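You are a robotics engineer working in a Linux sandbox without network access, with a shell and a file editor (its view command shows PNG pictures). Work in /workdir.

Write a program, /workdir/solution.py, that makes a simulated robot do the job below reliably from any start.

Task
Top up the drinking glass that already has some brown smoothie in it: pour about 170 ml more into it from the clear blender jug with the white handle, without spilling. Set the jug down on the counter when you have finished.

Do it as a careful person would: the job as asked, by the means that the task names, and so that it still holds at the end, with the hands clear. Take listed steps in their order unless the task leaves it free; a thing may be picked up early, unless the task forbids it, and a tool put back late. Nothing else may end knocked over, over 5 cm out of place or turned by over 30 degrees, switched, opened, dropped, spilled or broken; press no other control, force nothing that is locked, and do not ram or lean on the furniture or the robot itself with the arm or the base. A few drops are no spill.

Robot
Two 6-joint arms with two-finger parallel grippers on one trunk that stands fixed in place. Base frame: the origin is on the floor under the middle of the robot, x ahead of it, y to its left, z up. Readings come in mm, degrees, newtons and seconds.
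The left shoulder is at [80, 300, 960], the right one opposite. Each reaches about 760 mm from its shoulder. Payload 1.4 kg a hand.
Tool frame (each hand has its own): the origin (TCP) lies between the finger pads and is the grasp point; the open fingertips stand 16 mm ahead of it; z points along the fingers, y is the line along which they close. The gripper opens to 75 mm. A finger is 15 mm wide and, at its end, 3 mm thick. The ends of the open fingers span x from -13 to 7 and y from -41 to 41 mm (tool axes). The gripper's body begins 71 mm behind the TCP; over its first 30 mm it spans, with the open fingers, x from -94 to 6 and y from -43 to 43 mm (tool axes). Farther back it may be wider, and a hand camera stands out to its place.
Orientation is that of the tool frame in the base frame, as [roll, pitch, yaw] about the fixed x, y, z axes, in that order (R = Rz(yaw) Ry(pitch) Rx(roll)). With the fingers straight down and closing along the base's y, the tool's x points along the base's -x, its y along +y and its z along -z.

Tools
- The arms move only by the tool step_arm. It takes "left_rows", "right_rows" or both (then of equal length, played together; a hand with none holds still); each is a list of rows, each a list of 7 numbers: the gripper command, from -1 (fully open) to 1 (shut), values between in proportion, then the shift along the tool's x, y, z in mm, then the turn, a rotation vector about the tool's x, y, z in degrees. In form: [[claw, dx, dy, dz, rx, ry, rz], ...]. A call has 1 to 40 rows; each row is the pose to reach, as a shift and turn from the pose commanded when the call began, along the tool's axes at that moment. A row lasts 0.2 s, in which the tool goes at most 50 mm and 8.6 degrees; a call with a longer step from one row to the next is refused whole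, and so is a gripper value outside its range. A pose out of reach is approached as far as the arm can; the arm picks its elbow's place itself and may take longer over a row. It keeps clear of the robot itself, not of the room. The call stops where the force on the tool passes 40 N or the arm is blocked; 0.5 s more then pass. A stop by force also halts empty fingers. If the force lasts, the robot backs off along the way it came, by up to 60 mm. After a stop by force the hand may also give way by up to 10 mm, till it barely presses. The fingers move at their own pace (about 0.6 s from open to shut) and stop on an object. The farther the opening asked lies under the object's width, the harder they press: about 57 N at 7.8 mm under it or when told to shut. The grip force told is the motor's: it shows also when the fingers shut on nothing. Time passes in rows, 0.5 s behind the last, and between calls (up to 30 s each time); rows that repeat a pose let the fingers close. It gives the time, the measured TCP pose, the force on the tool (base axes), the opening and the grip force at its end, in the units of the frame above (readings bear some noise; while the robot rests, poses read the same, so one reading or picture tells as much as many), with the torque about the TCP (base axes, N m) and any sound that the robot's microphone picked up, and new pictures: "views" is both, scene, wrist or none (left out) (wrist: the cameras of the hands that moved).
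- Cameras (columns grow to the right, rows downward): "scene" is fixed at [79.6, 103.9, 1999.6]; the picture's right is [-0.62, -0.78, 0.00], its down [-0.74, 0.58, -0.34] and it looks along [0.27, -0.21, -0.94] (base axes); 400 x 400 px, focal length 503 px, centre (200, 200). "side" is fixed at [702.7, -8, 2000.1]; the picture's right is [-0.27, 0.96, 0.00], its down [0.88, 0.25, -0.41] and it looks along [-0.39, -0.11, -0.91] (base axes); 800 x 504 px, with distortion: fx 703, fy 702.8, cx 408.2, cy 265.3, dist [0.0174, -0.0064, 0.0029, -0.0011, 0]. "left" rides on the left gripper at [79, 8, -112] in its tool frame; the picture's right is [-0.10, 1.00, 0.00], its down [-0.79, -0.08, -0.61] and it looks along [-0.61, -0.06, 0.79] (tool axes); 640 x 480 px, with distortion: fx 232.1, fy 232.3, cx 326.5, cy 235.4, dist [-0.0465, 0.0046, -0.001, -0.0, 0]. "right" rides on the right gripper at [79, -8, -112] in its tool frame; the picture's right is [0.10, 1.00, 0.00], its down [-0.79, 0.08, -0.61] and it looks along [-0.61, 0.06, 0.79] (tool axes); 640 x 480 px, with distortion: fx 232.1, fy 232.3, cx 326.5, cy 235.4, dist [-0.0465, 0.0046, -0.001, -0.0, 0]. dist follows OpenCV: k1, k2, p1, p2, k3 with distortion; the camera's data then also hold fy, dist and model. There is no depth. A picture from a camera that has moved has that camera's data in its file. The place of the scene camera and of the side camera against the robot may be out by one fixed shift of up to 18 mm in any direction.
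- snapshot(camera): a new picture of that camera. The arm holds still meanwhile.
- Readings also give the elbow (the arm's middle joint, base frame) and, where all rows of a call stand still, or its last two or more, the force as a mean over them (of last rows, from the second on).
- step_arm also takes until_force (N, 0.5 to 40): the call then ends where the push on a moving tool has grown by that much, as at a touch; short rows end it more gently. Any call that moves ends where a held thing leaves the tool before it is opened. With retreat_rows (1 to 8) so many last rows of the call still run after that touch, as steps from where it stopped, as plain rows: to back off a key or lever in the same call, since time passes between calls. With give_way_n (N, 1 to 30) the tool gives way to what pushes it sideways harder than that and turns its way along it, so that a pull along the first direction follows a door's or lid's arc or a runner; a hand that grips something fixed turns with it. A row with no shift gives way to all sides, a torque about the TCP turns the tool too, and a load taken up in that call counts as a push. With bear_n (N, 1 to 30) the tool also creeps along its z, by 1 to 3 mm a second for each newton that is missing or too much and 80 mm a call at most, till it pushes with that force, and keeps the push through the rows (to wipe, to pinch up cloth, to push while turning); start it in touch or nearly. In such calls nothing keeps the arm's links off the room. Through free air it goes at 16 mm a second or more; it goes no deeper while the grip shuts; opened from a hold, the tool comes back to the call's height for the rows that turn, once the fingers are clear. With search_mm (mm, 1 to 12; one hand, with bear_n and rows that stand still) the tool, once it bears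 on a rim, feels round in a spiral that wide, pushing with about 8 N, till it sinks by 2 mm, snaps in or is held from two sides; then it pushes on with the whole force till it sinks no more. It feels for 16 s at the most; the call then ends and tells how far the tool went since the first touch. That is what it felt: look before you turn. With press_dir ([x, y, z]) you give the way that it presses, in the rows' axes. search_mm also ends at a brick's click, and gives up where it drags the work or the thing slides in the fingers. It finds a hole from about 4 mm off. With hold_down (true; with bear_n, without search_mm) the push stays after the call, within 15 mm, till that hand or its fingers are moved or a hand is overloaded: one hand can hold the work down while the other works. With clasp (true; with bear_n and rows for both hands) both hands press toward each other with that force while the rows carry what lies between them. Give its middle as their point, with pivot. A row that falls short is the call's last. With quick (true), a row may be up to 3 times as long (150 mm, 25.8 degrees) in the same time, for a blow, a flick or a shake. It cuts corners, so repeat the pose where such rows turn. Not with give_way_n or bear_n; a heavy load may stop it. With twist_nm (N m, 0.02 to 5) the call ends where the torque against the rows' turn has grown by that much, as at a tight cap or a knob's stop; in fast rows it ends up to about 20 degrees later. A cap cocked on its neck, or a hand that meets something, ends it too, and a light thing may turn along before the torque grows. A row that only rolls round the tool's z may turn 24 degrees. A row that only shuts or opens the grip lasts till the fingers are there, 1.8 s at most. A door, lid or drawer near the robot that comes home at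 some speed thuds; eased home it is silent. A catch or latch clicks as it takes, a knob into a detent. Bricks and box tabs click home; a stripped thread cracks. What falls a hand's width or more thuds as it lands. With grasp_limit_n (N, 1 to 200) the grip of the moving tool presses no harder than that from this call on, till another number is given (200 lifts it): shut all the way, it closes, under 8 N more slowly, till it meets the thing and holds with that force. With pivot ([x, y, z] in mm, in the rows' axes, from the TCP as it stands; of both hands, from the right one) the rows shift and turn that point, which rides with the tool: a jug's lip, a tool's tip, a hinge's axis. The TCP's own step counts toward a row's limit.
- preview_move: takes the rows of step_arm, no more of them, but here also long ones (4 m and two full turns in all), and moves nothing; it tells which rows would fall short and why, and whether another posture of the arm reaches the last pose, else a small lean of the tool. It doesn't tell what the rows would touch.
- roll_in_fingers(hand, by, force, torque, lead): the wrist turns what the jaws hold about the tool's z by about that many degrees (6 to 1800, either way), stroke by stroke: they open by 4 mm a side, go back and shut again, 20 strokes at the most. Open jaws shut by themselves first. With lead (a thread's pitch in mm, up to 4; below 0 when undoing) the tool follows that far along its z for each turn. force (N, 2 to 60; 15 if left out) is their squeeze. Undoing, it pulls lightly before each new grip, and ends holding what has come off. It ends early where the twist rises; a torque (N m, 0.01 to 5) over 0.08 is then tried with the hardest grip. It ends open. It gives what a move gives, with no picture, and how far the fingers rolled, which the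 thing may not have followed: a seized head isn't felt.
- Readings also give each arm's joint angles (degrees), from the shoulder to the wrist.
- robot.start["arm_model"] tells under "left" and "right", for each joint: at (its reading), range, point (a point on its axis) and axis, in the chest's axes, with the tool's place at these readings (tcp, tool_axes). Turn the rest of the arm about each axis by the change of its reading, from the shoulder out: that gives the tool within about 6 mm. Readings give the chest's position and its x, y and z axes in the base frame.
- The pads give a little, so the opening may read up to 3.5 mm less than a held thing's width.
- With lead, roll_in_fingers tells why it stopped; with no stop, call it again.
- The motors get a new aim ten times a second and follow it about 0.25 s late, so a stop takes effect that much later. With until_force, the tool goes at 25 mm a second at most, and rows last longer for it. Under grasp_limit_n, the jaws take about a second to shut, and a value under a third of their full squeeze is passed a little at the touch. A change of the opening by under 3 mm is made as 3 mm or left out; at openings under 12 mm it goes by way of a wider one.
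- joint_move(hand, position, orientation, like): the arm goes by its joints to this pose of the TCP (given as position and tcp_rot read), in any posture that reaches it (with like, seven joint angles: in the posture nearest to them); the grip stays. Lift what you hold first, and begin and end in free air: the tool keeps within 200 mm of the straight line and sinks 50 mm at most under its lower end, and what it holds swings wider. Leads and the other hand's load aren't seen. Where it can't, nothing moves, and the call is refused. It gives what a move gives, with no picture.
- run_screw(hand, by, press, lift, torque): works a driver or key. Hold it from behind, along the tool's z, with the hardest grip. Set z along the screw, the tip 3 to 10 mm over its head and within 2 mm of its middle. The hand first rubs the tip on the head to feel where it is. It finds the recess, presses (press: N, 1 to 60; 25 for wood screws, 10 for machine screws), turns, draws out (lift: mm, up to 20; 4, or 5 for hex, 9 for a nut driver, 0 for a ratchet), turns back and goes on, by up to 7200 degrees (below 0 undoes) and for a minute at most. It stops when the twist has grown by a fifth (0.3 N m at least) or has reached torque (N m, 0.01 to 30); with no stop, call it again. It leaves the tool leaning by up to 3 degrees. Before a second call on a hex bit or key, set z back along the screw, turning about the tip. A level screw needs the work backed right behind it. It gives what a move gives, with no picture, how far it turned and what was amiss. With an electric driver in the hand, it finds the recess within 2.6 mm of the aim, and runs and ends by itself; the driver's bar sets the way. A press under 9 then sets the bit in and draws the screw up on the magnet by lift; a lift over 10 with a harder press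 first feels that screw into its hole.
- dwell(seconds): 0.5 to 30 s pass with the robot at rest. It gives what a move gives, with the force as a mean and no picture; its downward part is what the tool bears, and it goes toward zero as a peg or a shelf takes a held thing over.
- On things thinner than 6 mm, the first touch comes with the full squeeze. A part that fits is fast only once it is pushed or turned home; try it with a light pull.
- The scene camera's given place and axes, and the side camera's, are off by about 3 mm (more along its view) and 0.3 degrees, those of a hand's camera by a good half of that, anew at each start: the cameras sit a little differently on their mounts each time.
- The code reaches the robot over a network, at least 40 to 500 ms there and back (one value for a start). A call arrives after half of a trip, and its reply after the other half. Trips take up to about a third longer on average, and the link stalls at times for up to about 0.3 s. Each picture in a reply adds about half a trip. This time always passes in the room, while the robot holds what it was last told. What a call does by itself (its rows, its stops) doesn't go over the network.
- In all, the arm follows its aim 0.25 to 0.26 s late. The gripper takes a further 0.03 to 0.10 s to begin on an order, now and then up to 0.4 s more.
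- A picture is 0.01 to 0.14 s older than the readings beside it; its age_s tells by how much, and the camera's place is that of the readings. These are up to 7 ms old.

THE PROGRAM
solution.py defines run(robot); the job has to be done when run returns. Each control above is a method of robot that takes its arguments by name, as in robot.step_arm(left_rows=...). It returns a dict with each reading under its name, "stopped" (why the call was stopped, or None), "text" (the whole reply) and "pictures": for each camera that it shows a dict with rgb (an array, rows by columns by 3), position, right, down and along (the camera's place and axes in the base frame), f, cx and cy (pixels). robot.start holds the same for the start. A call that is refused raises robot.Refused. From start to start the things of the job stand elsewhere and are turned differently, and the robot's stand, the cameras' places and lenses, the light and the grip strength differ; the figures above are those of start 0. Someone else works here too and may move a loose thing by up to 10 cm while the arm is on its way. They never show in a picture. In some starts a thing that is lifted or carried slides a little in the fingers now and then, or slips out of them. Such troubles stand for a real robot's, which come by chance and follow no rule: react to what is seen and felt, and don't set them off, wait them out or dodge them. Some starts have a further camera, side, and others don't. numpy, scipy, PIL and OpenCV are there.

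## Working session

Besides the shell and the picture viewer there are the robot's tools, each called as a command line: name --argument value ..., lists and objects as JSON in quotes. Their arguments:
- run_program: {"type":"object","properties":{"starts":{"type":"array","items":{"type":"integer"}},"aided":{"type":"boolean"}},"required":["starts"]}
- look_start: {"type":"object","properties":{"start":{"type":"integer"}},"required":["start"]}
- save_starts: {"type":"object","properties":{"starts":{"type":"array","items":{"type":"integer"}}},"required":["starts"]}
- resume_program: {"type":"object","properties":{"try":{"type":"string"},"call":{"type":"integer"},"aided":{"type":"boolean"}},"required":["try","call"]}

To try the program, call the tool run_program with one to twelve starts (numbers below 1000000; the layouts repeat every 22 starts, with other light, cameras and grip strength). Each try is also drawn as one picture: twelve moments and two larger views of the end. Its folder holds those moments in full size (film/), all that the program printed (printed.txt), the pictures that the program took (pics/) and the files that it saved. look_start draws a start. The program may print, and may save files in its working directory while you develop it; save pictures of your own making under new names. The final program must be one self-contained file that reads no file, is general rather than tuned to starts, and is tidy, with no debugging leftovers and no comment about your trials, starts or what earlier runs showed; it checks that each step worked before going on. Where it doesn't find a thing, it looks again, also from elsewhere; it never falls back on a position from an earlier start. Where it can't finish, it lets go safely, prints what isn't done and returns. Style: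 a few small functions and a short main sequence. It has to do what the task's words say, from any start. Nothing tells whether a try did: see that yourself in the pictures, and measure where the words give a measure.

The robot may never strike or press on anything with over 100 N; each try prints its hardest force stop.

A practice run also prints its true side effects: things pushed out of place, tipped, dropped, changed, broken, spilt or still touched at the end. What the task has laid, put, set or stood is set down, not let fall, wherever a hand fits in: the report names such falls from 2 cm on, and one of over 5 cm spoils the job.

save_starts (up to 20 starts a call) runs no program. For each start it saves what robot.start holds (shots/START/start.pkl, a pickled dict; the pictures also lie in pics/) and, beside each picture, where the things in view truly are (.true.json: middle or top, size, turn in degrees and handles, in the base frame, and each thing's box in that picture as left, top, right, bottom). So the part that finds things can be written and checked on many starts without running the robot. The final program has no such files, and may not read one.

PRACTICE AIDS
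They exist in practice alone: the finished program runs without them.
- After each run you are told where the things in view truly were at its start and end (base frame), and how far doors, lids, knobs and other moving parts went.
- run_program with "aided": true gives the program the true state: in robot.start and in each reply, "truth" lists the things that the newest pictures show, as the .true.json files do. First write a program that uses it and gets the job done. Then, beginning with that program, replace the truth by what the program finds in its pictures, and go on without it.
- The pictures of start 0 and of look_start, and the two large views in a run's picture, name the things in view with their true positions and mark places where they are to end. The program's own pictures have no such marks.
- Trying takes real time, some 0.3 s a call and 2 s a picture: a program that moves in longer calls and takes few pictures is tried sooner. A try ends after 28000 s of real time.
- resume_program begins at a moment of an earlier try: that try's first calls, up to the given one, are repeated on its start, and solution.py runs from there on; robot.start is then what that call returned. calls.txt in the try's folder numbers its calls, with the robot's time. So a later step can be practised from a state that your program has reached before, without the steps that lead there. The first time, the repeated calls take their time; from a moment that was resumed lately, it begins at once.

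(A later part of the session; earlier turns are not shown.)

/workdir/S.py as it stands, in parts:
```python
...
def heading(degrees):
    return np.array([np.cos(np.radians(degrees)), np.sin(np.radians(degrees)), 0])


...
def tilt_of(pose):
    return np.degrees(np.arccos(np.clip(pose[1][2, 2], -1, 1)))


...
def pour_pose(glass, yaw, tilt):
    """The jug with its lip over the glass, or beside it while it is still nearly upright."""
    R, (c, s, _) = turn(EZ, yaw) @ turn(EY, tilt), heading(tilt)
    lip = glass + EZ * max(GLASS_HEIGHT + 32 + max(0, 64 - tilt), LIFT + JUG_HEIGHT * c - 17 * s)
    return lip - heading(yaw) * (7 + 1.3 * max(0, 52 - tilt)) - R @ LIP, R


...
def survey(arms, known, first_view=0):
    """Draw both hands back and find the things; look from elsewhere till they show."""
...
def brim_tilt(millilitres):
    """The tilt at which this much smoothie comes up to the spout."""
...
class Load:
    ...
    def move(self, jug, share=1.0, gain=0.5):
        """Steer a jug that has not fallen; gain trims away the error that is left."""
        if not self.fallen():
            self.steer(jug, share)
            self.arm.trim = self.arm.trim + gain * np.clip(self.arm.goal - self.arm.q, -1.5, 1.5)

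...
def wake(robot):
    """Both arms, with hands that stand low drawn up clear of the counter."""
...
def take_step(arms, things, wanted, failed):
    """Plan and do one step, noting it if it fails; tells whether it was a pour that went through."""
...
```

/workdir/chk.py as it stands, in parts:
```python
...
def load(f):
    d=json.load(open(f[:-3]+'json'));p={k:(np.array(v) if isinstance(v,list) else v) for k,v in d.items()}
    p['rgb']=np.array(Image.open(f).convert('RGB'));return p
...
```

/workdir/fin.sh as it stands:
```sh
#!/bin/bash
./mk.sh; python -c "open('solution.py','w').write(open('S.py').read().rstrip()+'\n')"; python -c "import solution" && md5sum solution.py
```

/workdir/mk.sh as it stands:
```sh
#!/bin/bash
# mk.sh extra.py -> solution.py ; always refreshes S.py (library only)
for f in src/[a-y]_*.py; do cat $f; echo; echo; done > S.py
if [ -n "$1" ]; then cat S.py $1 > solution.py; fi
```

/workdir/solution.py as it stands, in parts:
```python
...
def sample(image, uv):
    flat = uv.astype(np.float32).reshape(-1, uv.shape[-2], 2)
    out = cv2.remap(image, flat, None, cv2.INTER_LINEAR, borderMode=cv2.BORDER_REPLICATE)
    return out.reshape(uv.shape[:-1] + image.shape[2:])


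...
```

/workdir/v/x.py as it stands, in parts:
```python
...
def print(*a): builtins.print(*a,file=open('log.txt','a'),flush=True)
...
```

View /workdir/v/ends.png

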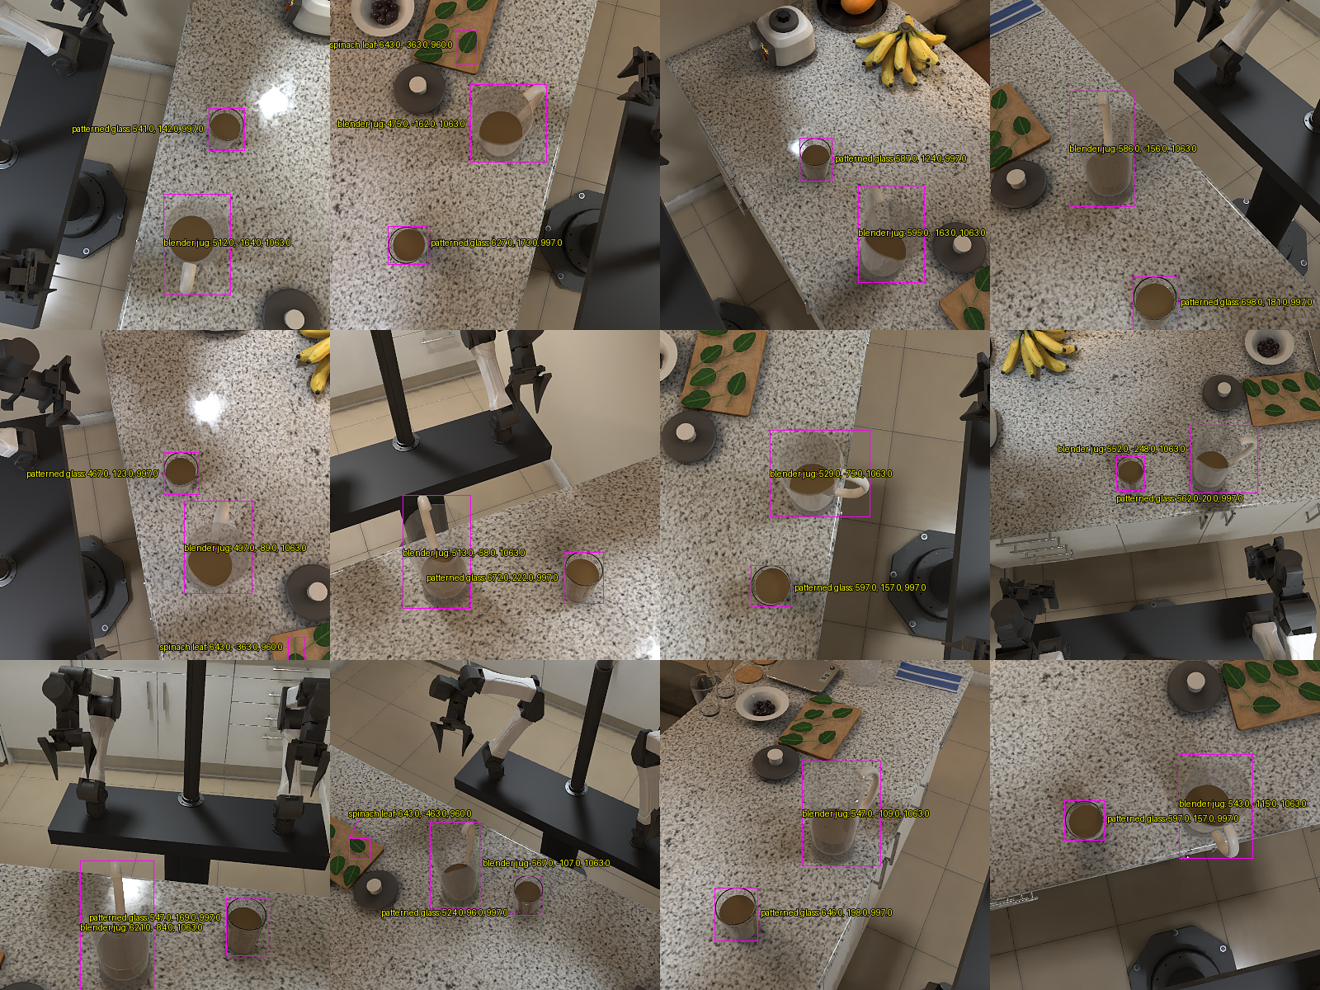

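```bash
cd /workdir && python - <<'E'
import glob,re,random
done={int(re.search(r'start(\d+)',d)[1]) for d in glob.glob('runs/*start*')}|{int(d.split('/')[1]) for d in glob.glob('shots/*') if d.split('/')[1].isdigit()}
print([s%22 for s in [129846, 392817, 908520, 87374, 712893, 514432, 679156, 896057, 325621, 792479, 380878, 967169]])
used={s%22 for s in [129846, 392817, 908520, 87374, 712893, 514432, 679156, 896057, 325621, 792479, 380878, 967169]}
r=random.Random(77)
def pick(l):
    while True:
        s=r.randrange(1000,45000)*22+l
        if s not in done: return s
rest=[l for l in range(22) if l not in used]
print(rest,[pick(l) for l in rest+[2]])
for k in range(3):
    ls=r.sample(range(22),12);print(ls,[pick(l) for l in ls])
E
md5sum solution.py good_055.py
```

```text
[2, 7, 8, 12, 5, 6, 16, 19, 21, 17, 14, 5]
[0, 1, 3, 4, 9, 10, 11, 13, 15, 18, 20] [386364, 491877, 306485, 368724, 300441, 187890, 443465, 708633, 826379, 903426, 364890, 231728]
[17, 20, 16, 0, 8, 18, 15, 2, 12, 3, 21, 6] [285665, 499948, 485512, 191114, 147694, 816416, 397379, 791870, 699150, 317529, 347269, 298370]
[2, 21, 6, 17, 14, 20, 3, 13, 12, 11, 18, 15] [496168, 148543, 158846, 853771, 687008, 136398, 797635, 175529, 414052, 663245, 926108, 817953]
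[3, 11, 16, 1, 12, 19, 7, 21, 9, 15, 6, 2] [576117, 40447, 72616, 97307, 736858, 933897, 78877, 538251, 646017, 191987, 391144, 748684]
fa6c0ca34b47fbaf344ea491e787f81d  solution.py
fa6c0ca34b47fbaf344ea491e787f81d  good_055.py
```

run_program --starts '[386364,491877,306485,368724,300441,187890,443465,708633,826379,903426,364890,231728]'

```text
start 386364: the program ran to its end; ended at 147 s after 243 calls; force stops 0; side effects: none; picture: runs/056_start386364/film.png
truly, at the start (base frame, mm): blender jug middle [451.0, -132.0, 1063.0], turned 111.0 degrees; patterned glass middle [437.0, 62.0, 997.0], turned 128.0 degrees; top left drawer middle [574.0, 445.0, 813.0], slid to 0.0 (shut 0.0, open 475.0); pulse button middle [603.0, 540.0, 986.0], slid to -0.0 (shut 0.0, open 4.0); blender speed dial middle [597.0, 600.0, 993.0], turned to 0.0 degrees (shut 0.0, open 135.0); spinach leaf middle [643.0, -413.0, 960.0], turned -101.0 degrees; spinach leaf middle [656.0, -536.0, 958.0], turned -124.0 degrees
truly, at the end (base frame, mm): blender jug middle [450.0, -137.0, 1063.0], turned 112.0 degrees; patterned glass middle [437.0, 62.0, 997.0], turned 128.0 degrees
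truly, parts that move: top left drawer slides from 0 (shut) to 475 (open) mm: 0 at the start, 0 to 0 on the way, 0 at the end; pulse button slides from 0 (shut) to 4 (open) mm: -0 at the start, -0 to -0 on the way, -0 at the end; blender speed dial turns from 0 (shut) to 135 (open) degrees: 0 at the start, 0 to 0 on the way, 0 at the end
Done: about 170 ml poured into the glass, and the jug stands on the counter.

start 491877: the program ran to its end; ended at 228 s after 343 calls; force stops 0; side effects: none; picture: runs/056_start491877/film.png
truly, at the start (base frame, mm): blender jug middle [455.0, -89.0, 1063.0], turned -155.0 degrees; patterned glass middle [515.0, 88.0, 997.0], turned -16.0 degrees; pulse button middle [603.0, 490.0, 986.0], slid to -0.0 (shut 0.0, open 4.0); top left drawer middle [574.0, 395.0, 813.0], slid to 0.0 (shut 0.0, open 475.0); blender speed dial middle [597.0, 550.0, 993.0], turned to 0.0 degrees (shut 0.0, open 135.0); blender base middle [697.0, 525.0, 1005.0], turned -90.0 degrees
truly, at the end (base frame, mm): blender jug middle [431.0, -71.0, 1063.0], turned -101.0 degrees; patterned glass middle [515.0, 88.0, 997.0], turned -16.0 degrees; pulse button middle [603.0, 490.0, 986.0], slid to -0.0 (shut 0.0, open 4.0)
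truly, parts that move: pulse button slides from 0 (shut) to 4 (open) mm: -0 at the start, -0 to -0 on the way, -0 at the end; top left drawer slides from 0 (shut) to 475 (open) mm: 0 at the start, 0 to 0 on the way, 0 at the end; blender speed dial turns from 0 (shut) to 135 (open) degrees: 0 at the start, 0 to 0 on the way, 0 at the end; kitchen light dimmer knob turns from 0 (shut) to 270 (open) degrees: 270 at the start, 270 to 270 on the way, 270 at the end; drive coupling turns from 0 (shut) to 360 (open) degrees: 0 at the start, 0 to 0 on the way, 0 at the end
Done: about 164 ml poured into the glass, and the jug stands on the counter.

start 306485: the program ran to its end; ended at 151 s after 279 calls; force stops 0; side effects: none; picture: runs/056_start306485/film.png
truly, at the start (base frame, mm): blender jug middle [521.0, -297.0, 1063.0], turned 124.0 degrees; patterned glass middle [547.0, 56.0, 997.0], turned -136.0 degrees; top left drawer middle [624.0, 395.0, 813.0], slid to 0.0 (shut 0.0, open 475.0); pulse button middle [653.0, 490.0, 986.0], slid to -0.0 (shut 0.0, open 4.0); blender speed dial middle [647.0, 550.0, 993.0], turned to 0.0 degrees (shut 0.0, open 135.0)
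truly, at the end (base frame, mm): blender jug middle [525.0, -307.0, 1063.0], turned 123.0 degrees; patterned glass middle [547.0, 56.0, 997.0], turned -136.0 degrees
truly, parts that move: top left drawer slides from 0 (shut) to 475 (open) mm: 0 at the start, 0 to 0 on the way, 0 at the end; pulse button slides from 0 (shut) to 4 (open) mm: -0 at the start, -0 to -0 on the way, -0 at the end; blender speed dial turns from 0 (shut) to 135 (open) degrees: 0 at the start, 0 to 0 on the way, 0 at the end
Done: about 169 ml poured into the glass, and the jug stands on the counter.

start 368724: the program ran to its end; ended at 342 s after 446 calls; force stops 0; side effects: none; picture: runs/056_start368724/film.png
truly, at the start (base frame, mm): blender jug middle [522.0, -184.0, 1063.0], turned -27.0 degrees; patterned glass middle [685.0, 74.0, 997.0], turned 33.0 degrees; pulse button middle [653.0, 440.0, 986.0], slid to -0.0 (shut 0.0, open 4.0); top left drawer middle [624.0, 345.0, 813.0], slid to 0.0 (shut 0.0, open 475.0); blender speed dial middle [647.0, 500.0, 993.0], turned to 0.0 degrees (shut 0.0, open 135.0)
truly, at the end (base frame, mm): blender jug middle [510.0, -202.0, 1063.0], turned 11.0 degrees; patterned glass middle [685.0, 74.0, 997.0], turned 33.0 degrees
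truly, parts that move: pulse button slides from 0 (shut) to 4 (open) mm: -0 at the start, -0 to -0 on the way, -0 at the end; top left drawer slides from 0 (shut) to 475 (open) mm: 0 at the start, 0 to 0 on the way, 0 at the end; blender speed dial turns from 0 (shut) to 135 (open) degrees: 0 at the start, 0 to 0 on the way, 0 at the end
Looking again: the glass is not to be seen where it was
Done: about 174 ml poured into the glass, and the jug stands on the counter.

start 300441: the program ran to its end; ended at 319 s after 313 calls; force stops 0; side effects: none; picture: runs/056_start300441/film.png
truly, at the start (base frame, mm): blender jug middle [499.0, -82.0, 1063.0], turned -173.0 degrees; patterned glass middle [642.0, 155.0, 997.0], turned -49.0 degrees; top left drawer middle [574.0, 495.0, 813.0], slid to 0.0 (shut 0.0, open 475.0); spinach leaf middle [643.0, -363.0, 960.0], turned -101.0 degrees; pulse button middle [603.0, 590.0, 986.0], slid to -0.0 (shut 0.0, open 4.0); spinach leaf middle [656.0, -486.0, 958.0], turned -124.0 degrees; dish cloth middle [465.0, -828.0, 941.0], its own corners [[350.0, -784.0, 941.0], [351.0, -785.0, 943.0], [569.0, -769.0, 943.0], [569.0, -767.0, 941.0]], 52% lying open
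truly, at the end (base frame, mm): blender jug middle [498.0, -85.0, 1063.0], turned -175.0 degrees; patterned glass middle [642.0, 155.0, 997.0], turned -49.0 degrees; spinach leaf middle [643.0, -363.0, 960.0], turned -101.0 degrees
truly, parts that move: top left drawer slides from 0 (shut) to 475 (open) mm: 0 at the start, 0 to 0 on the way, 0 at the end; pulse button slides from 0 (shut) to 4 (open) mm: -0 at the start, -0 to -0 on the way, -0 at the end; drive coupling turns from 0 (shut) to 360 (open) degrees: 0 at the start, 0 to 0 on the way, 0 at the end; blender speed dial turns from 0 (shut) to 135 (open) degrees: 0 at the start, 0 to 0 on the way, 0 at the end
Done: about 178 ml poured into the glass, and the jug stands on the counter.

start 187890: the program ran to its end; ended at 274 s after 275 calls; force stops 0; side effects: none; picture: runs/056_start187890/film.png
truly, at the start (base frame, mm): blender jug middle [489.0, -174.0, 1063.0], turned 2.0 degrees; patterned glass middle [557.0, 82.0, 997.0], turned -6.0 degrees; top left drawer middle [624.0, 445.0, 813.0], slid to 0.0 (shut 0.0, open 475.0); pulse button middle [653.0, 540.0, 986.0], slid to -0.0 (shut 0.0, open 4.0)
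truly, at the end (base frame, mm): blender jug middle [479.0, -172.0, 1063.0], turned 2.0 degrees; patterned glass middle [557.0, 82.0, 997.0], turned -6.0 degrees
truly, parts that move: top left drawer slides from 0 (shut) to 475 (open) mm: 0 at the start, 0 to 0 on the way, 0 at the end; pulse button slides from 0 (shut) to 4 (open) mm: -0 at the start, -0 to -0 on the way, -0 at the end
Done: about 175 ml poured into the glass, and the jug stands on the counter.

start 443465: the program ran to its end; ended at 166 s after 304 calls; force stops 0; side effects: none; picture: runs/056_start443465/film.png
truly, at the start (base frame, mm): blender jug middle [435.0, -259.0, 1063.0], turned -4.0 degrees; patterned glass middle [638.0, 80.0, 997.0], turned -23.0 degrees; pulse button middle [603.0, 490.0, 986.0], slid to -0.0 (shut 0.0, open 4.0); top left drawer middle [574.0, 395.0, 813.0], slid to 0.0 (shut 0.0, open 475.0); blender speed dial middle [597.0, 550.0, 993.0], turned to 0.0 degrees (shut 0.0, open 135.0); spinach leaf middle [643.0, -463.0, 960.0], turned -101.0 degrees; spinach leaf middle [656.0, -586.0, 958.0], turned -124.0 degrees; blender base middle [697.0, 525.0, 1005.0], turned -90.0 degrees
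truly, at the end (base frame, mm): blender jug middle [434.0, -254.0, 1063.0], turned -4.0 degrees; patterned glass middle [638.0, 80.0, 997.0], turned -23.0 degrees; pulse button middle [603.0, 490.0, 986.0], slid to -0.0 (shut 0.0, open 4.0)
truly, parts that move: pulse button slides from 0 (shut) to 4 (open) mm: -0 at the start, -0 to -0 on the way, -0 at the end; top left drawer slides from 0 (shut) to 475 (open) mm: 0 at the start, 0 to 0 on the way, 0 at the end; blender speed dial turns from 0 (shut) to 135 (open) degrees: 0 at the start, 0 to 0 on the way, 0 at the end
Done: about 155 ml poured into the glass, and the jug stands on the counter.

start 708633: the program ran to its end; ended at 211 s after 288 calls; force stops 0; side effects: none; picture: runs/056_start708633/film.png
truly, at the start (base frame, mm): blender jug middle [560.0, -232.0, 1063.0], turned -11.0 degrees; patterned glass middle [595.0, -14.0, 997.0], turned -81.0 degrees; top left drawer middle [624.0, 445.0, 813.0], slid to 0.0 (shut 0.0, open 475.0); pulse button middle [653.0, 540.0, 986.0], slid to -0.0 (shut 0.0, open 4.0)
truly, at the end (base frame, mm): blender jug middle [585.0, -278.0, 1063.0], turned 45.0 degrees; patterned glass middle [595.0, -14.0, 997.0], turned -81.0 degrees
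truly, parts that move: top left drawer slides from 0 (shut) to 475 (open) mm: 0 at the start, 0 to 0 on the way, 0 at the end; pulse button slides from 0 (shut) to 4 (open) mm: -0 at the start, -0 to -0 on the way, -0 at the end
Done: about 172 ml poured into the glass, and the jug stands on the counter.

start 826379: the program ran to its end; ended at 167 s after 240 calls; force stops 0; side effects: none; picture: runs/056_start826379/film.png
truly, at the start (base frame, mm): blender jug middle [559.0, -155.0, 1063.0], turned 85.0 degrees; patterned glass middle [513.0, 59.0, 997.0], turned 89.0 degrees; top left drawer middle [624.0, 445.0, 813.0], slid to 0.0 (shut 0.0, open 475.0); pulse button middle [653.0, 540.0, 986.0], slid to -0.0 (shut 0.0, open 4.0)
truly, at the end (base frame, mm): blender jug middle [557.0, -155.0, 1063.0], turned 86.0 degrees; patterned glass middle [513.0, 59.0, 997.0], turned 89.0 degrees
truly, parts that move: top left drawer slides from 0 (shut) to 475 (open) mm: 0 at the start, 0 to 0 on the way, 0 at the end; pulse button slides from 0 (shut) to 4 (open) mm: -0 at the start, -0 to -0 on the way, -0 at the end
Done: about 172 ml poured into the glass, and the jug stands on the counter.

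start 903426: the program ran to its end; ended at 208 s after 303 calls; force stops 0; side effects: none; picture: runs/056_start903426/film.png
truly, at the start (base frame, mm): blender jug middle [492.0, -135.0, 1063.0], turned 74.0 degrees; patterned glass middle [646.0, 254.0, 997.0], turned 111.0 degrees; top left drawer middle [624.0, 495.0, 813.0], slid to 0.0 (shut 0.0, open 475.0)
truly, at the end (base frame, mm): blender jug middle [491.0, -125.0, 1063.0], turned 74.0 degrees; patterned glass middle [646.0, 254.0, 997.0], turned 111.0 degrees
truly, parts that move: top left drawer slides from 0 (shut) to 475 (open) mm: 0 at the start, 0 to 0 on the way, 0 at the end
Done: about 179 ml poured into the glass, and the jug stands on the counter.

start 364890: the program ran to its end; ended at 220 s after 284 calls; force stops 0; side effects: none; picture: runs/056_start364890/film.png
truly, at the start (base frame, mm): blender jug middle [484.0, -109.0, 1063.0], turned 4.0 degrees; patterned glass middle [556.0, 262.0, 997.0], turned -114.0 degrees; top left drawer middle [574.0, 495.0, 813.0], slid to 0.0 (shut 0.0, open 475.0); spinach leaf middle [643.0, -363.0, 960.0], turned -101.0 degrees; pulse button middle [603.0, 590.0, 986.0], slid to -0.0 (shut 0.0, open 4.0); spinach leaf middle [656.0, -486.0, 958.0], turned -124.0 degrees; dish cloth middle [465.0, -828.0, 941.0], its own corners [[350.0, -784.0, 941.0], [351.0, -785.0, 943.0], [569.0, -769.0, 943.0], [569.0, -767.0, 941.0]], 52% lying open
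truly, at the end (base frame, mm): blender jug middle [489.0, -97.0, 1063.0], turned 12.0 degrees; patterned glass middle [556.0, 262.0, 997.0], turned -114.0 degrees; spinach leaf middle [643.0, -363.0, 960.0], turned -101.0 degrees
truly, parts that move: top left drawer slides from 0 (shut) to 475 (open) mm: 0 at the start, 0 to 0 on the way, 0 at the end; pulse button slides from 0 (shut) to 4 (open) mm: -0 at the start, -0 to -0 on the way, -0 at the end
Done: about 171 ml poured into the glass, and the jug stands on the counter.

start 231728: the program ran to its end; ended at 148 s after 274 calls; force stops 0; side effects: none; picture: runs/056_start231728/film.png
truly, at the start (base frame, mm): blender jug middle [509.0, -165.0, 1063.0], turned 91.0 degrees; patterned glass middle [541.0, 142.0, 997.0], turned 66.0 degrees; top left drawer middle [624.0, 445.0, 813.0], slid to 0.0 (shut 0.0, open 475.0); pulse button middle [653.0, 540.0, 986.0], slid to -0.0 (shut 0.0, open 4.0)
truly, at the end (base frame, mm): blender jug middle [511.0, -159.0, 1063.0], turned 91.0 degrees; patterned glass middle [541.0, 142.0, 997.0], turned 66.0 degrees
truly, parts that move: top left drawer slides from 0 (shut) to 475 (open) mm: 0 at the start, 0 to 0 on the way, 0 at the end; pulse button slides from 0 (shut) to 4 (open) mm: -0 at the start, -0 to -0 on the way, -0 at the end
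Done: about 169 ml poured into the glass, and the jug stands on the counter.
```

```bash
cd /workdir && python chk.py 056; grep -c . runs/056_start368724/calls.txt; ls runs/056_start368724/film
```

```text
runs/056_start187890 glass had, gained; jug had, lost [107, 175, 418, 171]
runs/056_start231728 glass had, gained; jug had, lost [107, 169, 457, 162]
runs/056_start300441 glass had, gained; jug had, lost [107, 178, 432, 171]
runs/056_start306485 glass had, gained; jug had, lost [106, 170, 451, 163]
runs/056_start364890 glass had, gained; jug had, lost [108, 170, 430, 166]
runs/056_start368724 glass had, gained; jug had, lost [106, 174, 404, 180]
runs/056_start386364 glass had, gained; jug had, lost [108, 170, 492, 160]
runs/056_start443465 glass had, gained; jug had, lost [105, 155, 533, 150]
runs/056_start491877 glass had, gained; jug had, lost [106, 165, 408, 163]
runs/056_start708633 glass had, gained; jug had, lost [105, 173, 478, 169]
runs/056_start826379 glass had, gained; jug had, lost [106, 172, 413, 168]
runs/056_start903426 glass had, gained; jug had, lost [107, 175, 395, 166]
446
00_0s.png
01_61s.png
02_123s.png
03_184s.png
04_224s.png
05_247s.png
06_258s.png
07_289s.png
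08_298s.png
09_310s.png
10_323s.png
11_342s.png
```

View /workdir/runs/056_start368724/film.png

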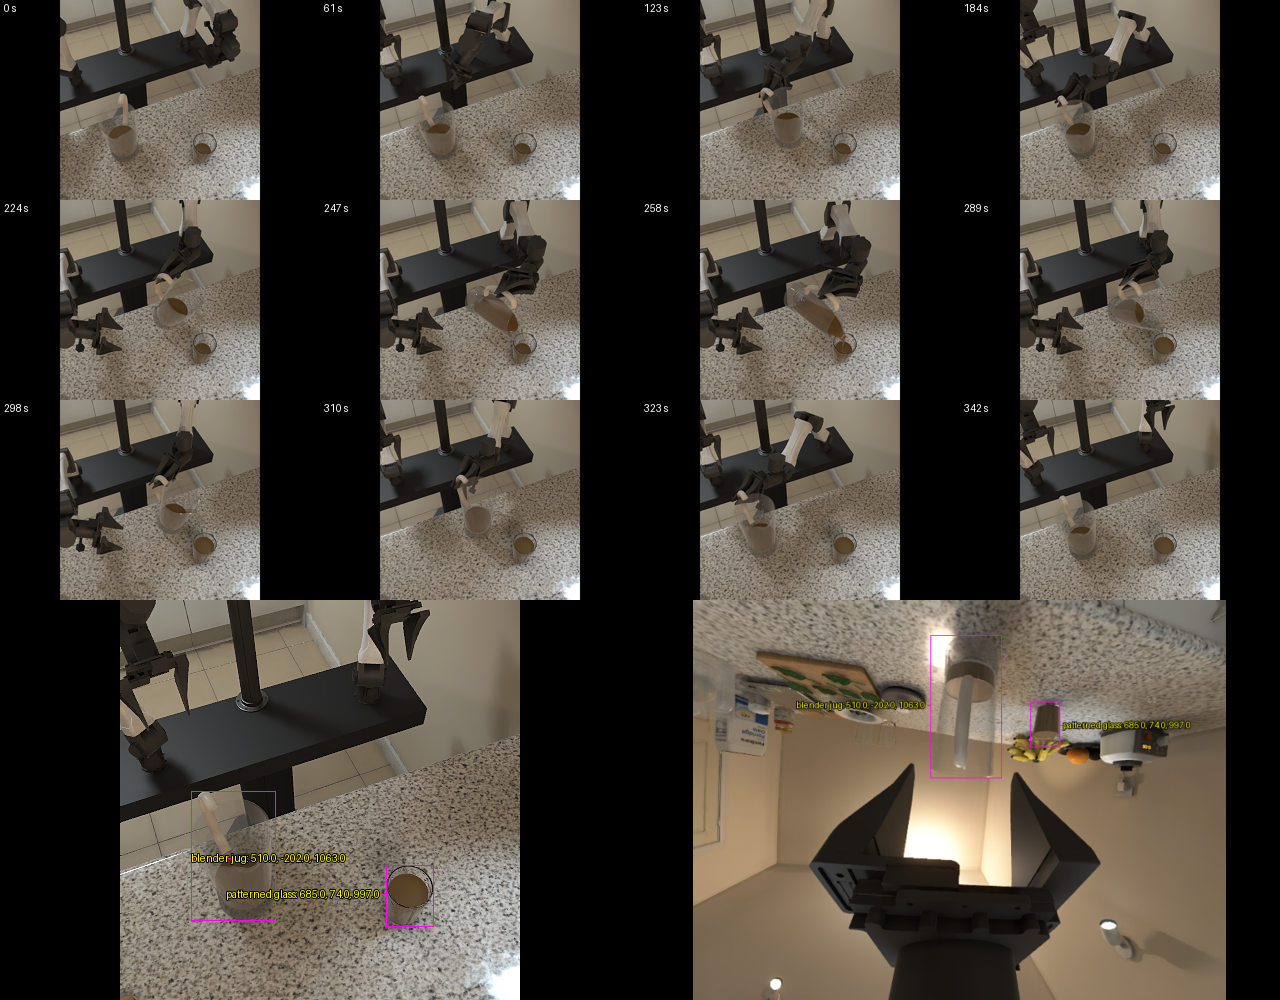

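```bash
cd /workdir && ./mk.sh dbg.py && cat lg.sh
```

```text
#!/bin/bash
# lg.sh RUNNO [pattern]: condensed logs
for d in runs/$1*; do echo "== $d"; grep -E "${2:-PLAN|gain:|Not done|POUR|filled|END|STOP|SOUND|run_path|Error|None|MEM}" $d/log.txt | cut -c1-${3:-150} | sed 's/  */ /g' | tr '\n' '|'; echo; done
```

run_program --starts '[443465,87374,368724]' --aided true

```text
start 443465: the program ran to its end; ended at 176 s after 313 calls; force stops 0; side effects: none; picture: runs/057_start443465/film.png
truly, at the start (base frame, mm): blender jug middle [435.0, -259.0, 1063.0], turned -4.0 degrees; patterned glass middle [638.0, 80.0, 997.0], turned -23.0 degrees; pulse button middle [603.0, 490.0, 986.0], slid to -0.0 (shut 0.0, open 4.0); top left drawer middle [574.0, 395.0, 813.0], slid to 0.0 (shut 0.0, open 475.0); blender speed dial middle [597.0, 550.0, 993.0], turned to 0.0 degrees (shut 0.0, open 135.0); spinach leaf middle [643.0, -463.0, 960.0], turned -101.0 degrees; spinach leaf middle [656.0, -586.0, 958.0], turned -124.0 degrees; blender base middle [697.0, 525.0, 1005.0], turned -90.0 degrees
truly, at the end (base frame, mm): blender jug middle [433.0, -258.0, 1063.0], turned -4.0 degrees; patterned glass middle [638.0, 80.0, 997.0], turned -23.0 degrees; pulse button middle [603.0, 490.0, 986.0], slid to -0.0 (shut 0.0, open 4.0)
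truly, parts that move: pulse button slides from 0 (shut) to 4 (open) mm: -0 at the start, -0 to -0 on the way, -0 at the end; top left drawer slides from 0 (shut) to 475 (open) mm: 0 at the start, 0 to 0 on the way, 0 at the end; blender speed dial turns from 0 (shut) to 135 (open) degrees: 0 at the start, 0 to 0 on the way, 0 at the end

start 87374: the program ran to its end; ended at 163 s after 304 calls; force stops 0; side effects: none; picture: runs/057_start87374/film.png
truly, at the start (base frame, mm): blender jug middle [615.0, -85.0, 1063.0], turned 15.0 degrees; patterned glass middle [547.0, 169.0, 997.0], turned 123.0 degrees; top left drawer middle [624.0, 445.0, 813.0], slid to 0.0 (shut 0.0, open 475.0); pulse button middle [653.0, 540.0, 986.0], slid to -0.0 (shut 0.0, open 4.0)
truly, at the end (base frame, mm): blender jug middle [619.0, -81.0, 1063.0], turned 17.0 degrees; patterned glass middle [547.0, 169.0, 997.0], turned 123.0 degrees
truly, parts that move: top left drawer slides from 0 (shut) to 475 (open) mm: 0 at the start, 0 to 0 on the way, 0 at the end; pulse button slides from 0 (shut) to 4 (open) mm: -0 at the start, -0 to -0 on the way, -0 at the end

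start 368724: the program ran to its end; ended at 423 s after 530 calls; force stops 0; side effects: none; picture: runs/057_start368724/film.png
truly, at the start (base frame, mm): blender jug middle [522.0, -184.0, 1063.0], turned -27.0 degrees; patterned glass middle [685.0, 74.0, 997.0], turned 33.0 degrees; pulse button middle [653.0, 440.0, 986.0], slid to -0.0 (shut 0.0, open 4.0); top left drawer middle [624.0, 345.0, 813.0], slid to 0.0 (shut 0.0, open 475.0); blender speed dial middle [647.0, 500.0, 993.0], turned to 0.0 degrees (shut 0.0, open 135.0)
truly, at the end (base frame, mm): blender jug middle [519.0, -210.0, 1063.0], turned 11.0 degrees; patterned glass middle [685.0, 74.0, 997.0], turned 33.0 degrees; pulse button middle [653.0, 440.0, 986.0], slid to -0.0 (shut 0.0, open 4.0); blender speed dial middle [647.0, 500.0, 993.0], turned to 0.0 degrees (shut 0.0, open 135.0)
truly, parts that move: pulse button slides from 0 (shut) to 4 (open) mm: -0 at the start, -0 to -0 on the way, -0 at the end; top left drawer slides from 0 (shut) to 475 (open) mm: 0 at the start, 0 to 0 on the way, 0 at the end; blender speed dial turns from 0 (shut) to 135 (open) degrees: 0 at the start, 0 to 0 on the way, 0 at the end; drive coupling turns from 0 (shut) to 360 (open) degrees: 0 at the start, 0 to 0 on the way, 0 at the end
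```

```bash
cd /workdir && ./fin.sh; ./lg.sh 057; for s in 443465 87374; do echo == $s; grep -E "lip|POUR|filled|find" runs/057_start$s/log.txt | cut -c1-95 | sed 's/  */ /g'; done; echo; grep -B4 "gain:" runs/057_start368724/log.txt | cut -c1-170
```

```text
fa6c0ca34b47fbaf344ea491e787f81d  solution.py
== runs/057_start368724
PLAN L+ p10 s25 turn 15 (4.49) [0. 0.]|PLAN L+ p3 s0 POUR 40 (3.21) |Looking again: the glass is not to be seen where it was|PLAN L+ p-12 s0 POUR 20 (3.20) |Looking again: the jug has slid in the fingers|PLAN L+ p-12 s0 POUR 30 (3.45) |325 POUR brim 70.0 have 107 goal 274|383 filled 86.8 ml 283|END 421.5 glass +162 jug -170|MEM 354|
== runs/057_start443465
PLAN L+ p10 s0 POUR 20 (2.69) |96 POUR brim 66.5 have 106 goal 276|143 filled 86.2 ml 280|END 175.1 glass +163 jug -160|MEM 295|
== runs/057_start87374
PLAN L+ p10 s0 POUR 30 (3.08) |88 POUR brim 69.0 have 105 goal 273|132 filled 84.7 ml 274|END 162.2 glass +163 jug -157|MEM 289|
== 443465
5 find 3 [0.37, 0.24, 0.23] 0.46 [ 466.1 -262. -4.1] 109.6 [643.1 76.5] 41.2 true yaw -4.0 
PLAN L+ p10 s0 POUR 20 (2.69) 
71.1 lip [0.51, 0.26] 1 41.1 ml 106 tilt 0.0 0.4 2 seen [-69.8 -25.3 262.6] true [-71.6 -20.5 2
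73.7 lip [0.07, 40, 0.2, 0.2, 0.21] 1 41.1 ml 106 tilt 10.1 10.9 10 seen [-61.6 -17.2 259.3] tr
80.9 lip [0.51, 0.21] 1 41.1 ml 106 tilt 20.2 19.8 19 seen [-43.3 -22.4 243.6] true [-44.3 -21.
83.5 lip [0.51, 0.19, 0.19, 0.16] 1 41.1 ml 106 tilt 30.3 30.4 29 seen [-30.8 -15.4 222.7] true
86.7 lip [0.51, 0.2] 1 41.2 ml 106 tilt 40.3 39.9 39 seen [-19.9 -8.3 196.9] true [-24. -0.9
90.0 lip [0.51, 0.26] 1 41.2 ml 106 tilt 50.4 50.2 49 seen [ -7.7 -2.4 162.1] true [-11.3 6.
92.9 lip [0.5, 0.24] 1 41.2 ml 106 tilt 60.5 60.4 59 seen [ -8.4 2.8 150.8] true [-10. 5.4
95.7 lip [0.5, 0.25] 1 41.4 ml 107 tilt 60.5 59.6 59 seen [ -6.2 -3.2 153.2] true [ -6.2 -0.5
96 POUR brim 66.5 have 106 goal 276
95.7 lip [0.5, 0.24] 1 41.2 ml 106 tilt 60.5 59.4 59 seen [ -6.8 -1.6 153.7] true [ -6.2 -0.5
97.2 lip [0.51, 0.25] 1 41.1 ml 106 tilt 61.7 60.7 61 seen [ -3.2 0.9 154.9] true [ -5.7 0.
98.4 lip [0.5, 0.24] 1 41.1 ml 106 tilt 62.9 62.2 62 seen [ -4.4 -2.9 153.3] true [ -5.8 -1.9
99.6 lip [0.5, 0.25] 1 41.1 ml 106 tilt 64.1 62.7 63 seen [ -4.5 -2.2 149.4] true [ -6.6 -1.6
100.8 lip [0.5, 0.23] 1 40.9 ml 105 tilt 65.3 64.1 64 seen [ -5.7 0.8 148. ] true [ -8.1 1.
102.0 lip [0.5, 0.24] 1 40.8 ml 105 tilt 66.5 66.9 66 seen [ -7.2 -5.6 143.1] true [ -7.5 -3.
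103.1 lip [0.52, 0.24] 1 43.9 ml 115 tilt 67.7 67.4 67 seen [ -6.7 -5.8 145.1] true [ -7.4 -1
104.3 lip [0.5, 0.23] 1 47.6 ml 128 tilt 68.3 67.7 67 seen [ -7.2 -5.4 146.8] true [ -7.4 -0.
105.4 lip [0.51, 0.22] 1 51.8 ml 143 tilt 68.8 68.7 68 seen [ -7. -5.4 144.3] true [ -8.3 -0
106.6 lip [0.5, 0.23] 1 56.3 ml 160 tilt 69.1 68.3 68 seen [ -5.7 -5. 148.6] true [ -7.5 1.
107.8 lip [0.5, 0.22] 1 59.9 ml 174 tilt 69.4 69.2 69 seen [ -7.2 -4.4 144.1] true [ -8.6 0.
109.0 lip [0.49, 0.22] 1 63.6 ml 188 tilt 69.8 69.4 69 seen [ -5.1 -6. 144.4] true [ -7.5 3
110.2 lip [0.49, 0.22] 1 67.0 ml 201 tilt 70.3 69.0 69 seen [ -6.1 -1.7 149.1] true [ -7.5 4
111.4 lip [0.48, 0.22] 1 69.0 ml 209 tilt 70.5 70.6 70 seen [ -6.6 -3.6 144. ] true [ -8.8 2
143 filled 86.2 ml 280
175 find 3 [0.36, 0.22, 0.22] 0.47 [ 464.3 -259.6 -3.3] 91.4 [644.1 74.7] 83.6 true yaw -4.0
== 87374
5 find 3 [0.37, 0.29, 0.29] 0.42 [644. -83.6 15.2] 99.7 [555.2 159.4] 40.8 true yaw 15.0 tilt
PLAN L+ p10 s0 POUR 30 (3.08) 
64.8 lip [0.47, 0.32] 1 40.9 ml 105 tilt 0.0 0.7 1 seen [-65.6 -39.6 263.5] true [-66.5 -28.6 2
67.4 lip [0.47, 0.32] 1 41.3 ml 106 tilt 10.5 10.9 11 seen [-50.7 -34.6 256.3] true [-49.3 -24.
70.0 lip [0.48, 0.3] 1 40.9 ml 105 tilt 21.0 21.5 21 seen [-41.2 -16.9 234.4] true [-41.3 -9.2
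72.5 lip [0.48, 0.29] 1 40.8 ml 105 tilt 31.5 31.9 32 seen [-30.4 -14. 218.9] true [-28. -10.
76.0 lip [0.49, 0.26, 0.26, 0.18] 1 40.6 ml 104 tilt 42.0 43.4 42 seen [-17.5 -6.6 185.9] true
79.3 lip [0.47, 0.31] 1 40.9 ml 105 tilt 52.5 51.9 51 seen [ -1.5 -3.7 161.4] true [ -0.5 2.
82.2 lip [0.48, 0.26, 0.25, 0.24] 1 40.7 ml 104 tilt 63.0 63.2 62 seen [ -5.7 -5.3 148.5] true
85.3 lip [0.47, 0.26] 1 41.1 ml 105 tilt 63.0 61.0 61 seen [ -1.1 -7.8 153.9] true [ -3.1 4.
88.2 lip [0.47, 0.24] 1 41.0 ml 105 tilt 63.0 62.4 62 seen [ -6.4 -4.6 150.9] true [ -7. 4.
88 POUR brim 69.0 have 105 goal 273
88.2 lip [0.47, 0.25] 1 40.8 ml 104 tilt 63.0 61.9 62 seen [ -5.6 -4.9 152. ] true [ -7. 4.
90.0 lip [0.47, 0.26] 1 40.8 ml 105 tilt 64.2 64.3 64 seen [ -5.5 -5.3 145.9] true [ -6.4 3.
91.1 lip [0.47, 0.26] 1 40.9 ml 105 tilt 65.4 65.8 65 seen [ -4.7 -3.7 144.6] true [ -6.5 7.
92.3 lip [0.47, 0.27] 1 41.1 ml 105 tilt 66.6 66.4 66 seen [ -4.6 -3.8 145.4] true [ -7. 7.
93.5 lip [0.46, 0.26] 1 40.6 ml 104 tilt 67.8 68.0 67 seen [ -6.2 -1.7 145.3] true [ -7.9 7.
94.7 lip [0.47, 0.26] 1 42.2 ml 109 tilt 69.0 69.1 68 seen [ -5.5 -3. 145.9] true [ -7.5 7.
95.9 lip [0.46, 0.25] 1 44.6 ml 118 tilt 70.0 69.3 69 seen [ -4.5 -3. 147. ] true [ -7.1 7.
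97.0 lip [0.48, 0.25] 1 47.5 ml 128 tilt 70.7 70.3 70 seen [ -6. -2.7 147.9] true [ -9.5 7.
98.2 lip [0.49, 0.25] 1 53.1 ml 148 tilt 71.3 71.4 71 seen [ -7.2 -5.4 145.2] true [ -9.1 4.
99.4 lip [0.48, 0.25] 1 59.3 ml 171 tilt 71.4 71.3 71 seen [ -7.5 -4.5 145.7] true [-10.2 6.
100.5 lip [0.47, 0.24] 1 63.2 ml 186 tilt 71.3 72.1 71 seen [ -7.5 -4.6 144.8] true [-10.2 6
101.7 lip [0.47, 0.24] 1 66.1 ml 197 tilt 71.6 72.0 71 seen [ -6.3 -4.3 145.1] true [ -9.2 7
103.0 lip [0.46, 0.25] 1 68.4 ml 206 tilt 72.0 71.6 71 seen [ -3.8 -3.6 147.1] true [ -6.2 7
104.3 lip [0.45, 0.24] 1 70.8 ml 216 tilt 72.4 71.9 72 seen [ -5.5 -3.2 146.8] true [ -7.7 6
105.6 lip [0.43, 0.24] 1 73.2 ml 226 tilt 72.7 71.8 72 seen [ -4.5 -3.6 149.6] true [ -7.9 6
132 filled 84.7 ml 274
162 find 3 [0.37, 0.31, 0.28] 0.47 [647. -77.8 17.6] 81.4 [555.2 159.7] 83.3 true yaw 17.0 ti

130 check [0.28] gap 16.8 [-0.4  5.2 10.1] [ 0.5  1.1 -0.7] err [-4.  -4.9 -0.2] [-2.   1.3  0.3] 2
133 check [0.26] gap 16.8 [-0.5  3.7 10.8] [-0.7  1.2 -0.5] err [-4.8 -0.8  0.6] [-0.3  0.8 -0.5] 2
136 check [0.28] gap 16.8 [-0.3  4.8 13. ] [ 0.2  1.  -0.2] err [-4.4  0.7 -0.1] [-0.4  0.5  0.4] 1
144 check [0.27] gap 16.8 [-1.5  4.4  8.7] [-0.6  0.2 -0. ] err [-3.1 -1.   0.3] [-1.4  0.6  0.2] 1
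Looking again: the glass is not to be seen where it was
--
200 check [0.24, 0.24, 0.24] gap 16.2 [ 3.1 -7.  10.5] [ 18.1   1.2 -12.7] err [-2.8  0.3  2.1] [-0.6 -1.2  0.7] 2
203 check [0.25] gap 16.2 [ 1.7 -6.5  6.9] [ 18.8   3.5 -13.3] err [-5.2 -0.3  1.7] [-0.6  0.9  0.4] 1
206 check [0.22, 0.22, 0.13] gap 16.2 [ 3.9 -7.4 11.1] [ 18.    0.8 -12.5] err [-2.6 -0.4  2.5] [-0.8 -1.6  1.1] 1
209 check [0.23] gap 16.2 [ 3.8 -6.6  7.2] [ 17.2   1.2 -12.2] err [-3.5 -1.4  0.5] [-1.1 -0.5  1.5] 1
Looking again: the jug has slid in the fingers
```

```bash
cd /workdir && cat > cal.py <<'E'
class Stop(Exception): pass
def pour(load,watch,yaw,goal):
    spot=watch.glass-95*heading(yaw);tilt=tilt_of(load.target)
    for s in (0.33,0.66,1): load.move(pour_pose(watch.glass+s*(spot-watch.glass),yaw,tilt))
    for t in np.linspace(tilt,brim_tilt(load.content-170)+1,14): load.move(pour_pose(spot,yaw,t))
    load.arm.robot.dwell(seconds=5)
    for u in (t-5,t-10,t-12,t-12): load.move(pour_pose(spot,yaw,u))
    for s in (0.66,0.33,0): load.move(pour_pose(watch.glass+s*(spot-watch.glass),yaw,u))
    raise Stop
def _run(robot):
    arms=wake(robot);things=survey(arms,None);failed=[]
    for _ in range(4):
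        try: take_step(arms,things,170,failed)
        except Stop: survey(arms,things);return
        things=survey(arms,things)
E
cat dbg.py cal.py > /tmp/x.py; ./mk.sh /tmp/x.py; grep -n "snapshot" runs/057_start368724/calls.txt | awk '$2>144 && $2<156' | head; ls runs/057_start368724/pics | grep right.png | tr '\n' ' ' | cut -c1-700
```

```text
155:155 144.2 s snapshot
163:163 152.9 s snapshot
164:164 153.5 s snapshot
165:165 154.1 s snapshot
000_right.png 007_right.png 013_right.png 046_right.png 054_right.png 080_right.png 086_right.png 092_right.png 097_right.png 102_right.png 107_right.png 112_right.png 120_right.png 121_right.png 123_right.png 132_right.png 137_right.png 142_right.png 147_right.png 152_right.png 157_right.png 167_right.png 180_right.png 186_right.png 211_right.png 216_right.png 222_right.png 226_right.png 231_right.png 236_right.png 241_right.png 246_right.png 262_right.png 269_right.png 293_right.png 298_right.png 304_right.png 309_right.png 314_right.png 319_right.png 324_right.png 329_right.png 336_right.png 337_right.png 339_right.png 344_right.png 349_right.png 354_right.png 359_right.png 365_right.png 
```

run_program --starts '[443465,231728,826379]' --aided true

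```text
start 443465: the program ran to its end; ended at 170 s after 253 calls; force stops 0; side effects: spilled 161 ml or g; something was spilt; picture: runs/058_start443465/film.png
truly, at the start (base frame, mm): blender jug middle [435.0, -259.0, 1063.0], turned -4.0 degrees; patterned glass middle [638.0, 80.0, 997.0], turned -23.0 degrees; pulse button middle [603.0, 490.0, 986.0], slid to -0.0 (shut 0.0, open 4.0); top left drawer middle [574.0, 395.0, 813.0], slid to 0.0 (shut 0.0, open 475.0); blender speed dial middle [597.0, 550.0, 993.0], turned to 0.0 degrees (shut 0.0, open 135.0); spinach leaf middle [643.0, -463.0, 960.0], turned -101.0 degrees; spinach leaf middle [656.0, -586.0, 958.0], turned -124.0 degrees; blender base middle [697.0, 525.0, 1005.0], turned -90.0 degrees
truly, at the end (base frame, mm): blender jug middle [438.0, -256.0, 1063.0], turned -4.0 degrees; patterned glass middle [638.0, 80.0, 997.0], turned -23.0 degrees; pulse button middle [603.0, 490.0, 986.0], slid to -0.0 (shut 0.0, open 4.0)
truly, parts that move: pulse button slides from 0 (shut) to 4 (open) mm: -0 at the start, -0 to -0 on the way, -0 at the end; top left drawer slides from 0 (shut) to 475 (open) mm: 0 at the start, 0 to 0 on the way, 0 at the end; blender speed dial turns from 0 (shut) to 135 (open) degrees: 0 at the start, 0 to 0 on the way, 0 at the end

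start 231728: the program ran to its end; ended at 140 s after 210 calls; force stops 0; side effects: spilled 166 ml or g; something was spilt; picture: runs/058_start231728/film.png
truly, at the start (base frame, mm): blender jug middle [509.0, -165.0, 1063.0], turned 91.0 degrees; patterned glass middle [541.0, 142.0, 997.0], turned 66.0 degrees; top left drawer middle [624.0, 445.0, 813.0], slid to 0.0 (shut 0.0, open 475.0); pulse button middle [653.0, 540.0, 986.0], slid to -0.0 (shut 0.0, open 4.0)
truly, at the end (base frame, mm): blender jug middle [524.0, -178.0, 1063.0], turned 89.0 degrees; patterned glass middle [541.0, 142.0, 997.0], turned 66.0 degrees
truly, parts that move: top left drawer slides from 0 (shut) to 475 (open) mm: 0 at the start, 0 to 0 on the way, 0 at the end; pulse button slides from 0 (shut) to 4 (open) mm: -0 at the start, -0 to -0 on the way, -0 at the end

start 826379: the program ran to its end; ended at 213 s after 255 calls; force stops 0; side effects: spilled 170 ml or g; something was spilt; picture: runs/058_start826379/film.png
truly, at the start (base frame, mm): blender jug middle [559.0, -155.0, 1063.0], turned 85.0 degrees; patterned glass middle [513.0, 59.0, 997.0], turned 89.0 degrees; top left drawer middle [624.0, 445.0, 813.0], slid to 0.0 (shut 0.0, open 475.0); pulse button middle [653.0, 540.0, 986.0], slid to -0.0 (shut 0.0, open 4.0)
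truly, at the end (base frame, mm): blender jug middle [563.0, -157.0, 1063.0], turned 82.0 degrees; patterned glass middle [513.0, 59.0, 997.0], turned 89.0 degrees
truly, parts that move: top left drawer slides from 0 (shut) to 475 (open) mm: 0 at the start, 0 to 0 on the way, 0 at the end; pulse button slides from 0 (shut) to 4 (open) mm: -0 at the start, -0 to -0 on the way, -0 at the end
```

```bash
cd /workdir && ./fin.sh; ./lg.sh 058 "END|find" 130; python -c "
from PIL import Image
a=Image.open('runs/057_start368724/pics/167_right.png');b=Image.open('runs/057_start368724/pics/336_right.png')
M=Image.new('RGB',(1280,480));M.paste(a,(0,0));M.paste(b,(640,0));M.save('v/a.png')"; sed -n 150,172p runs/057_start368724/calls.txt | tr '\n' ';'; grep -E "^15[0-9]" runs/057_start368724/moves.txt | cut -c1-200 | head -14
```

```text
fa6c0ca34b47fbaf344ea491e787f81d  solution.py
== runs/058_start231728
5 find 3 [0.36, 0.27, 0.26] 0.45 [ 510.9 -139.7 91.6] 101.0 [546.9 143.2] 41.7 true yaw 91.0 tilt 0 [509.0, -165.0, 1063.0] [541|139 find 3 [0.34, 0.34, 0.27] 0.46 [ 527.1 -153. 89.3] 81.5 [546. 143.1] 41.6 true yaw 89.0 tilt 0 [524.0, -178.0, 1063.0] [54|END 139.1 glass +-0 jug -168|
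== runs/058_start443465
5 find 3 [0.37, 0.23, 0.23] 0.45 [ 466.3 -261.5 -3.9] 109.5 [643.1 76.5] 41.1 true yaw -4.0 tilt 0 [435.0, -259.0, 1063.0] [638|169 find 3 [0.34, 0.22, 0.22] 0.46 [ 469.7 -257.6 -3.7] 90.4 [642.7 74.3] 39.9 true yaw -4.0 tilt 0 [438.0, -256.0, 1063.0] [63|END 169.0 glass +-4 jug -167|
== runs/058_start826379
6 find 3 [0.37, 0.29, 0.26] 0.51 [ 555.6 -118.5 85.8] 95.8 [511.3 70.3] 41.2 true yaw 85.0 tilt 0 [559.0, -155.0, 1063.0] [513.|56 find 3 [0.37, 0.37, 0.35] 0.51 [ 557.6 -119.4 83.9] 95.8 [511.5 70.2] 41.2 true yaw 83.0 tilt 0 [560.0, -156.0, 1063.0] [513|212 find 3 [0.37, 0.3, 0.3] 0.52 [ 560.7 -120.3 82.4] 74.9 [511.9 70.2] 39.8 true yaw 82.0 tilt 0 [563.0, -157.0, 1063.0] [513.|END 211.7 glass +-5 jug -176|
150 141.5 s joint_move;151 142.4 s joint_move;152 143.6 s dwell;153 143.8 s snapshot;154 144.0 s snapshot;155 144.2 s snapshot;156 146.3 s step_arm;157 147.3 s joint_move;158 148.3 s joint_move;159 149.4 s joint_move;160 150.4 s joint_move;161 151.5 s joint_move;162 152.7 s joint_move;163 152.9 s snapshot;164 153.5 s snapshot;165 154.1 s snapshot;166 163.1 s joint_move;167 164.4 s joint_move;168 164.5 s snapshot;169 165.1 s snapshot;170 165.7 s snapshot;171 168.3 s step_arm;172 169.4 s joint_move;150.4 l goal [ 31 -12  84  46  88   9] q-goal [ 0.1 -1.  -0.3 -0.4  0.4 -0.1] err [-2.2  2.1  9.5] w 0.0 gap 46.7 0.1 
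151.5 l goal [ 25 -27  81  77 106  13] q-goal [ 0.  -0.9 -0.6  0.3 -0.  -0.5] err [-4.1  2.1  5.2] w 0.0 gap 46.7 0.1 
152.7 r goal [ 25 -27  81  77 106  13] q-goal [-0.6  0.4  0.1 -0.1 -0.5 -0.4] err [ 2.3  0.2 -1.8] w 0.0 gap 75.1 0.1 
```

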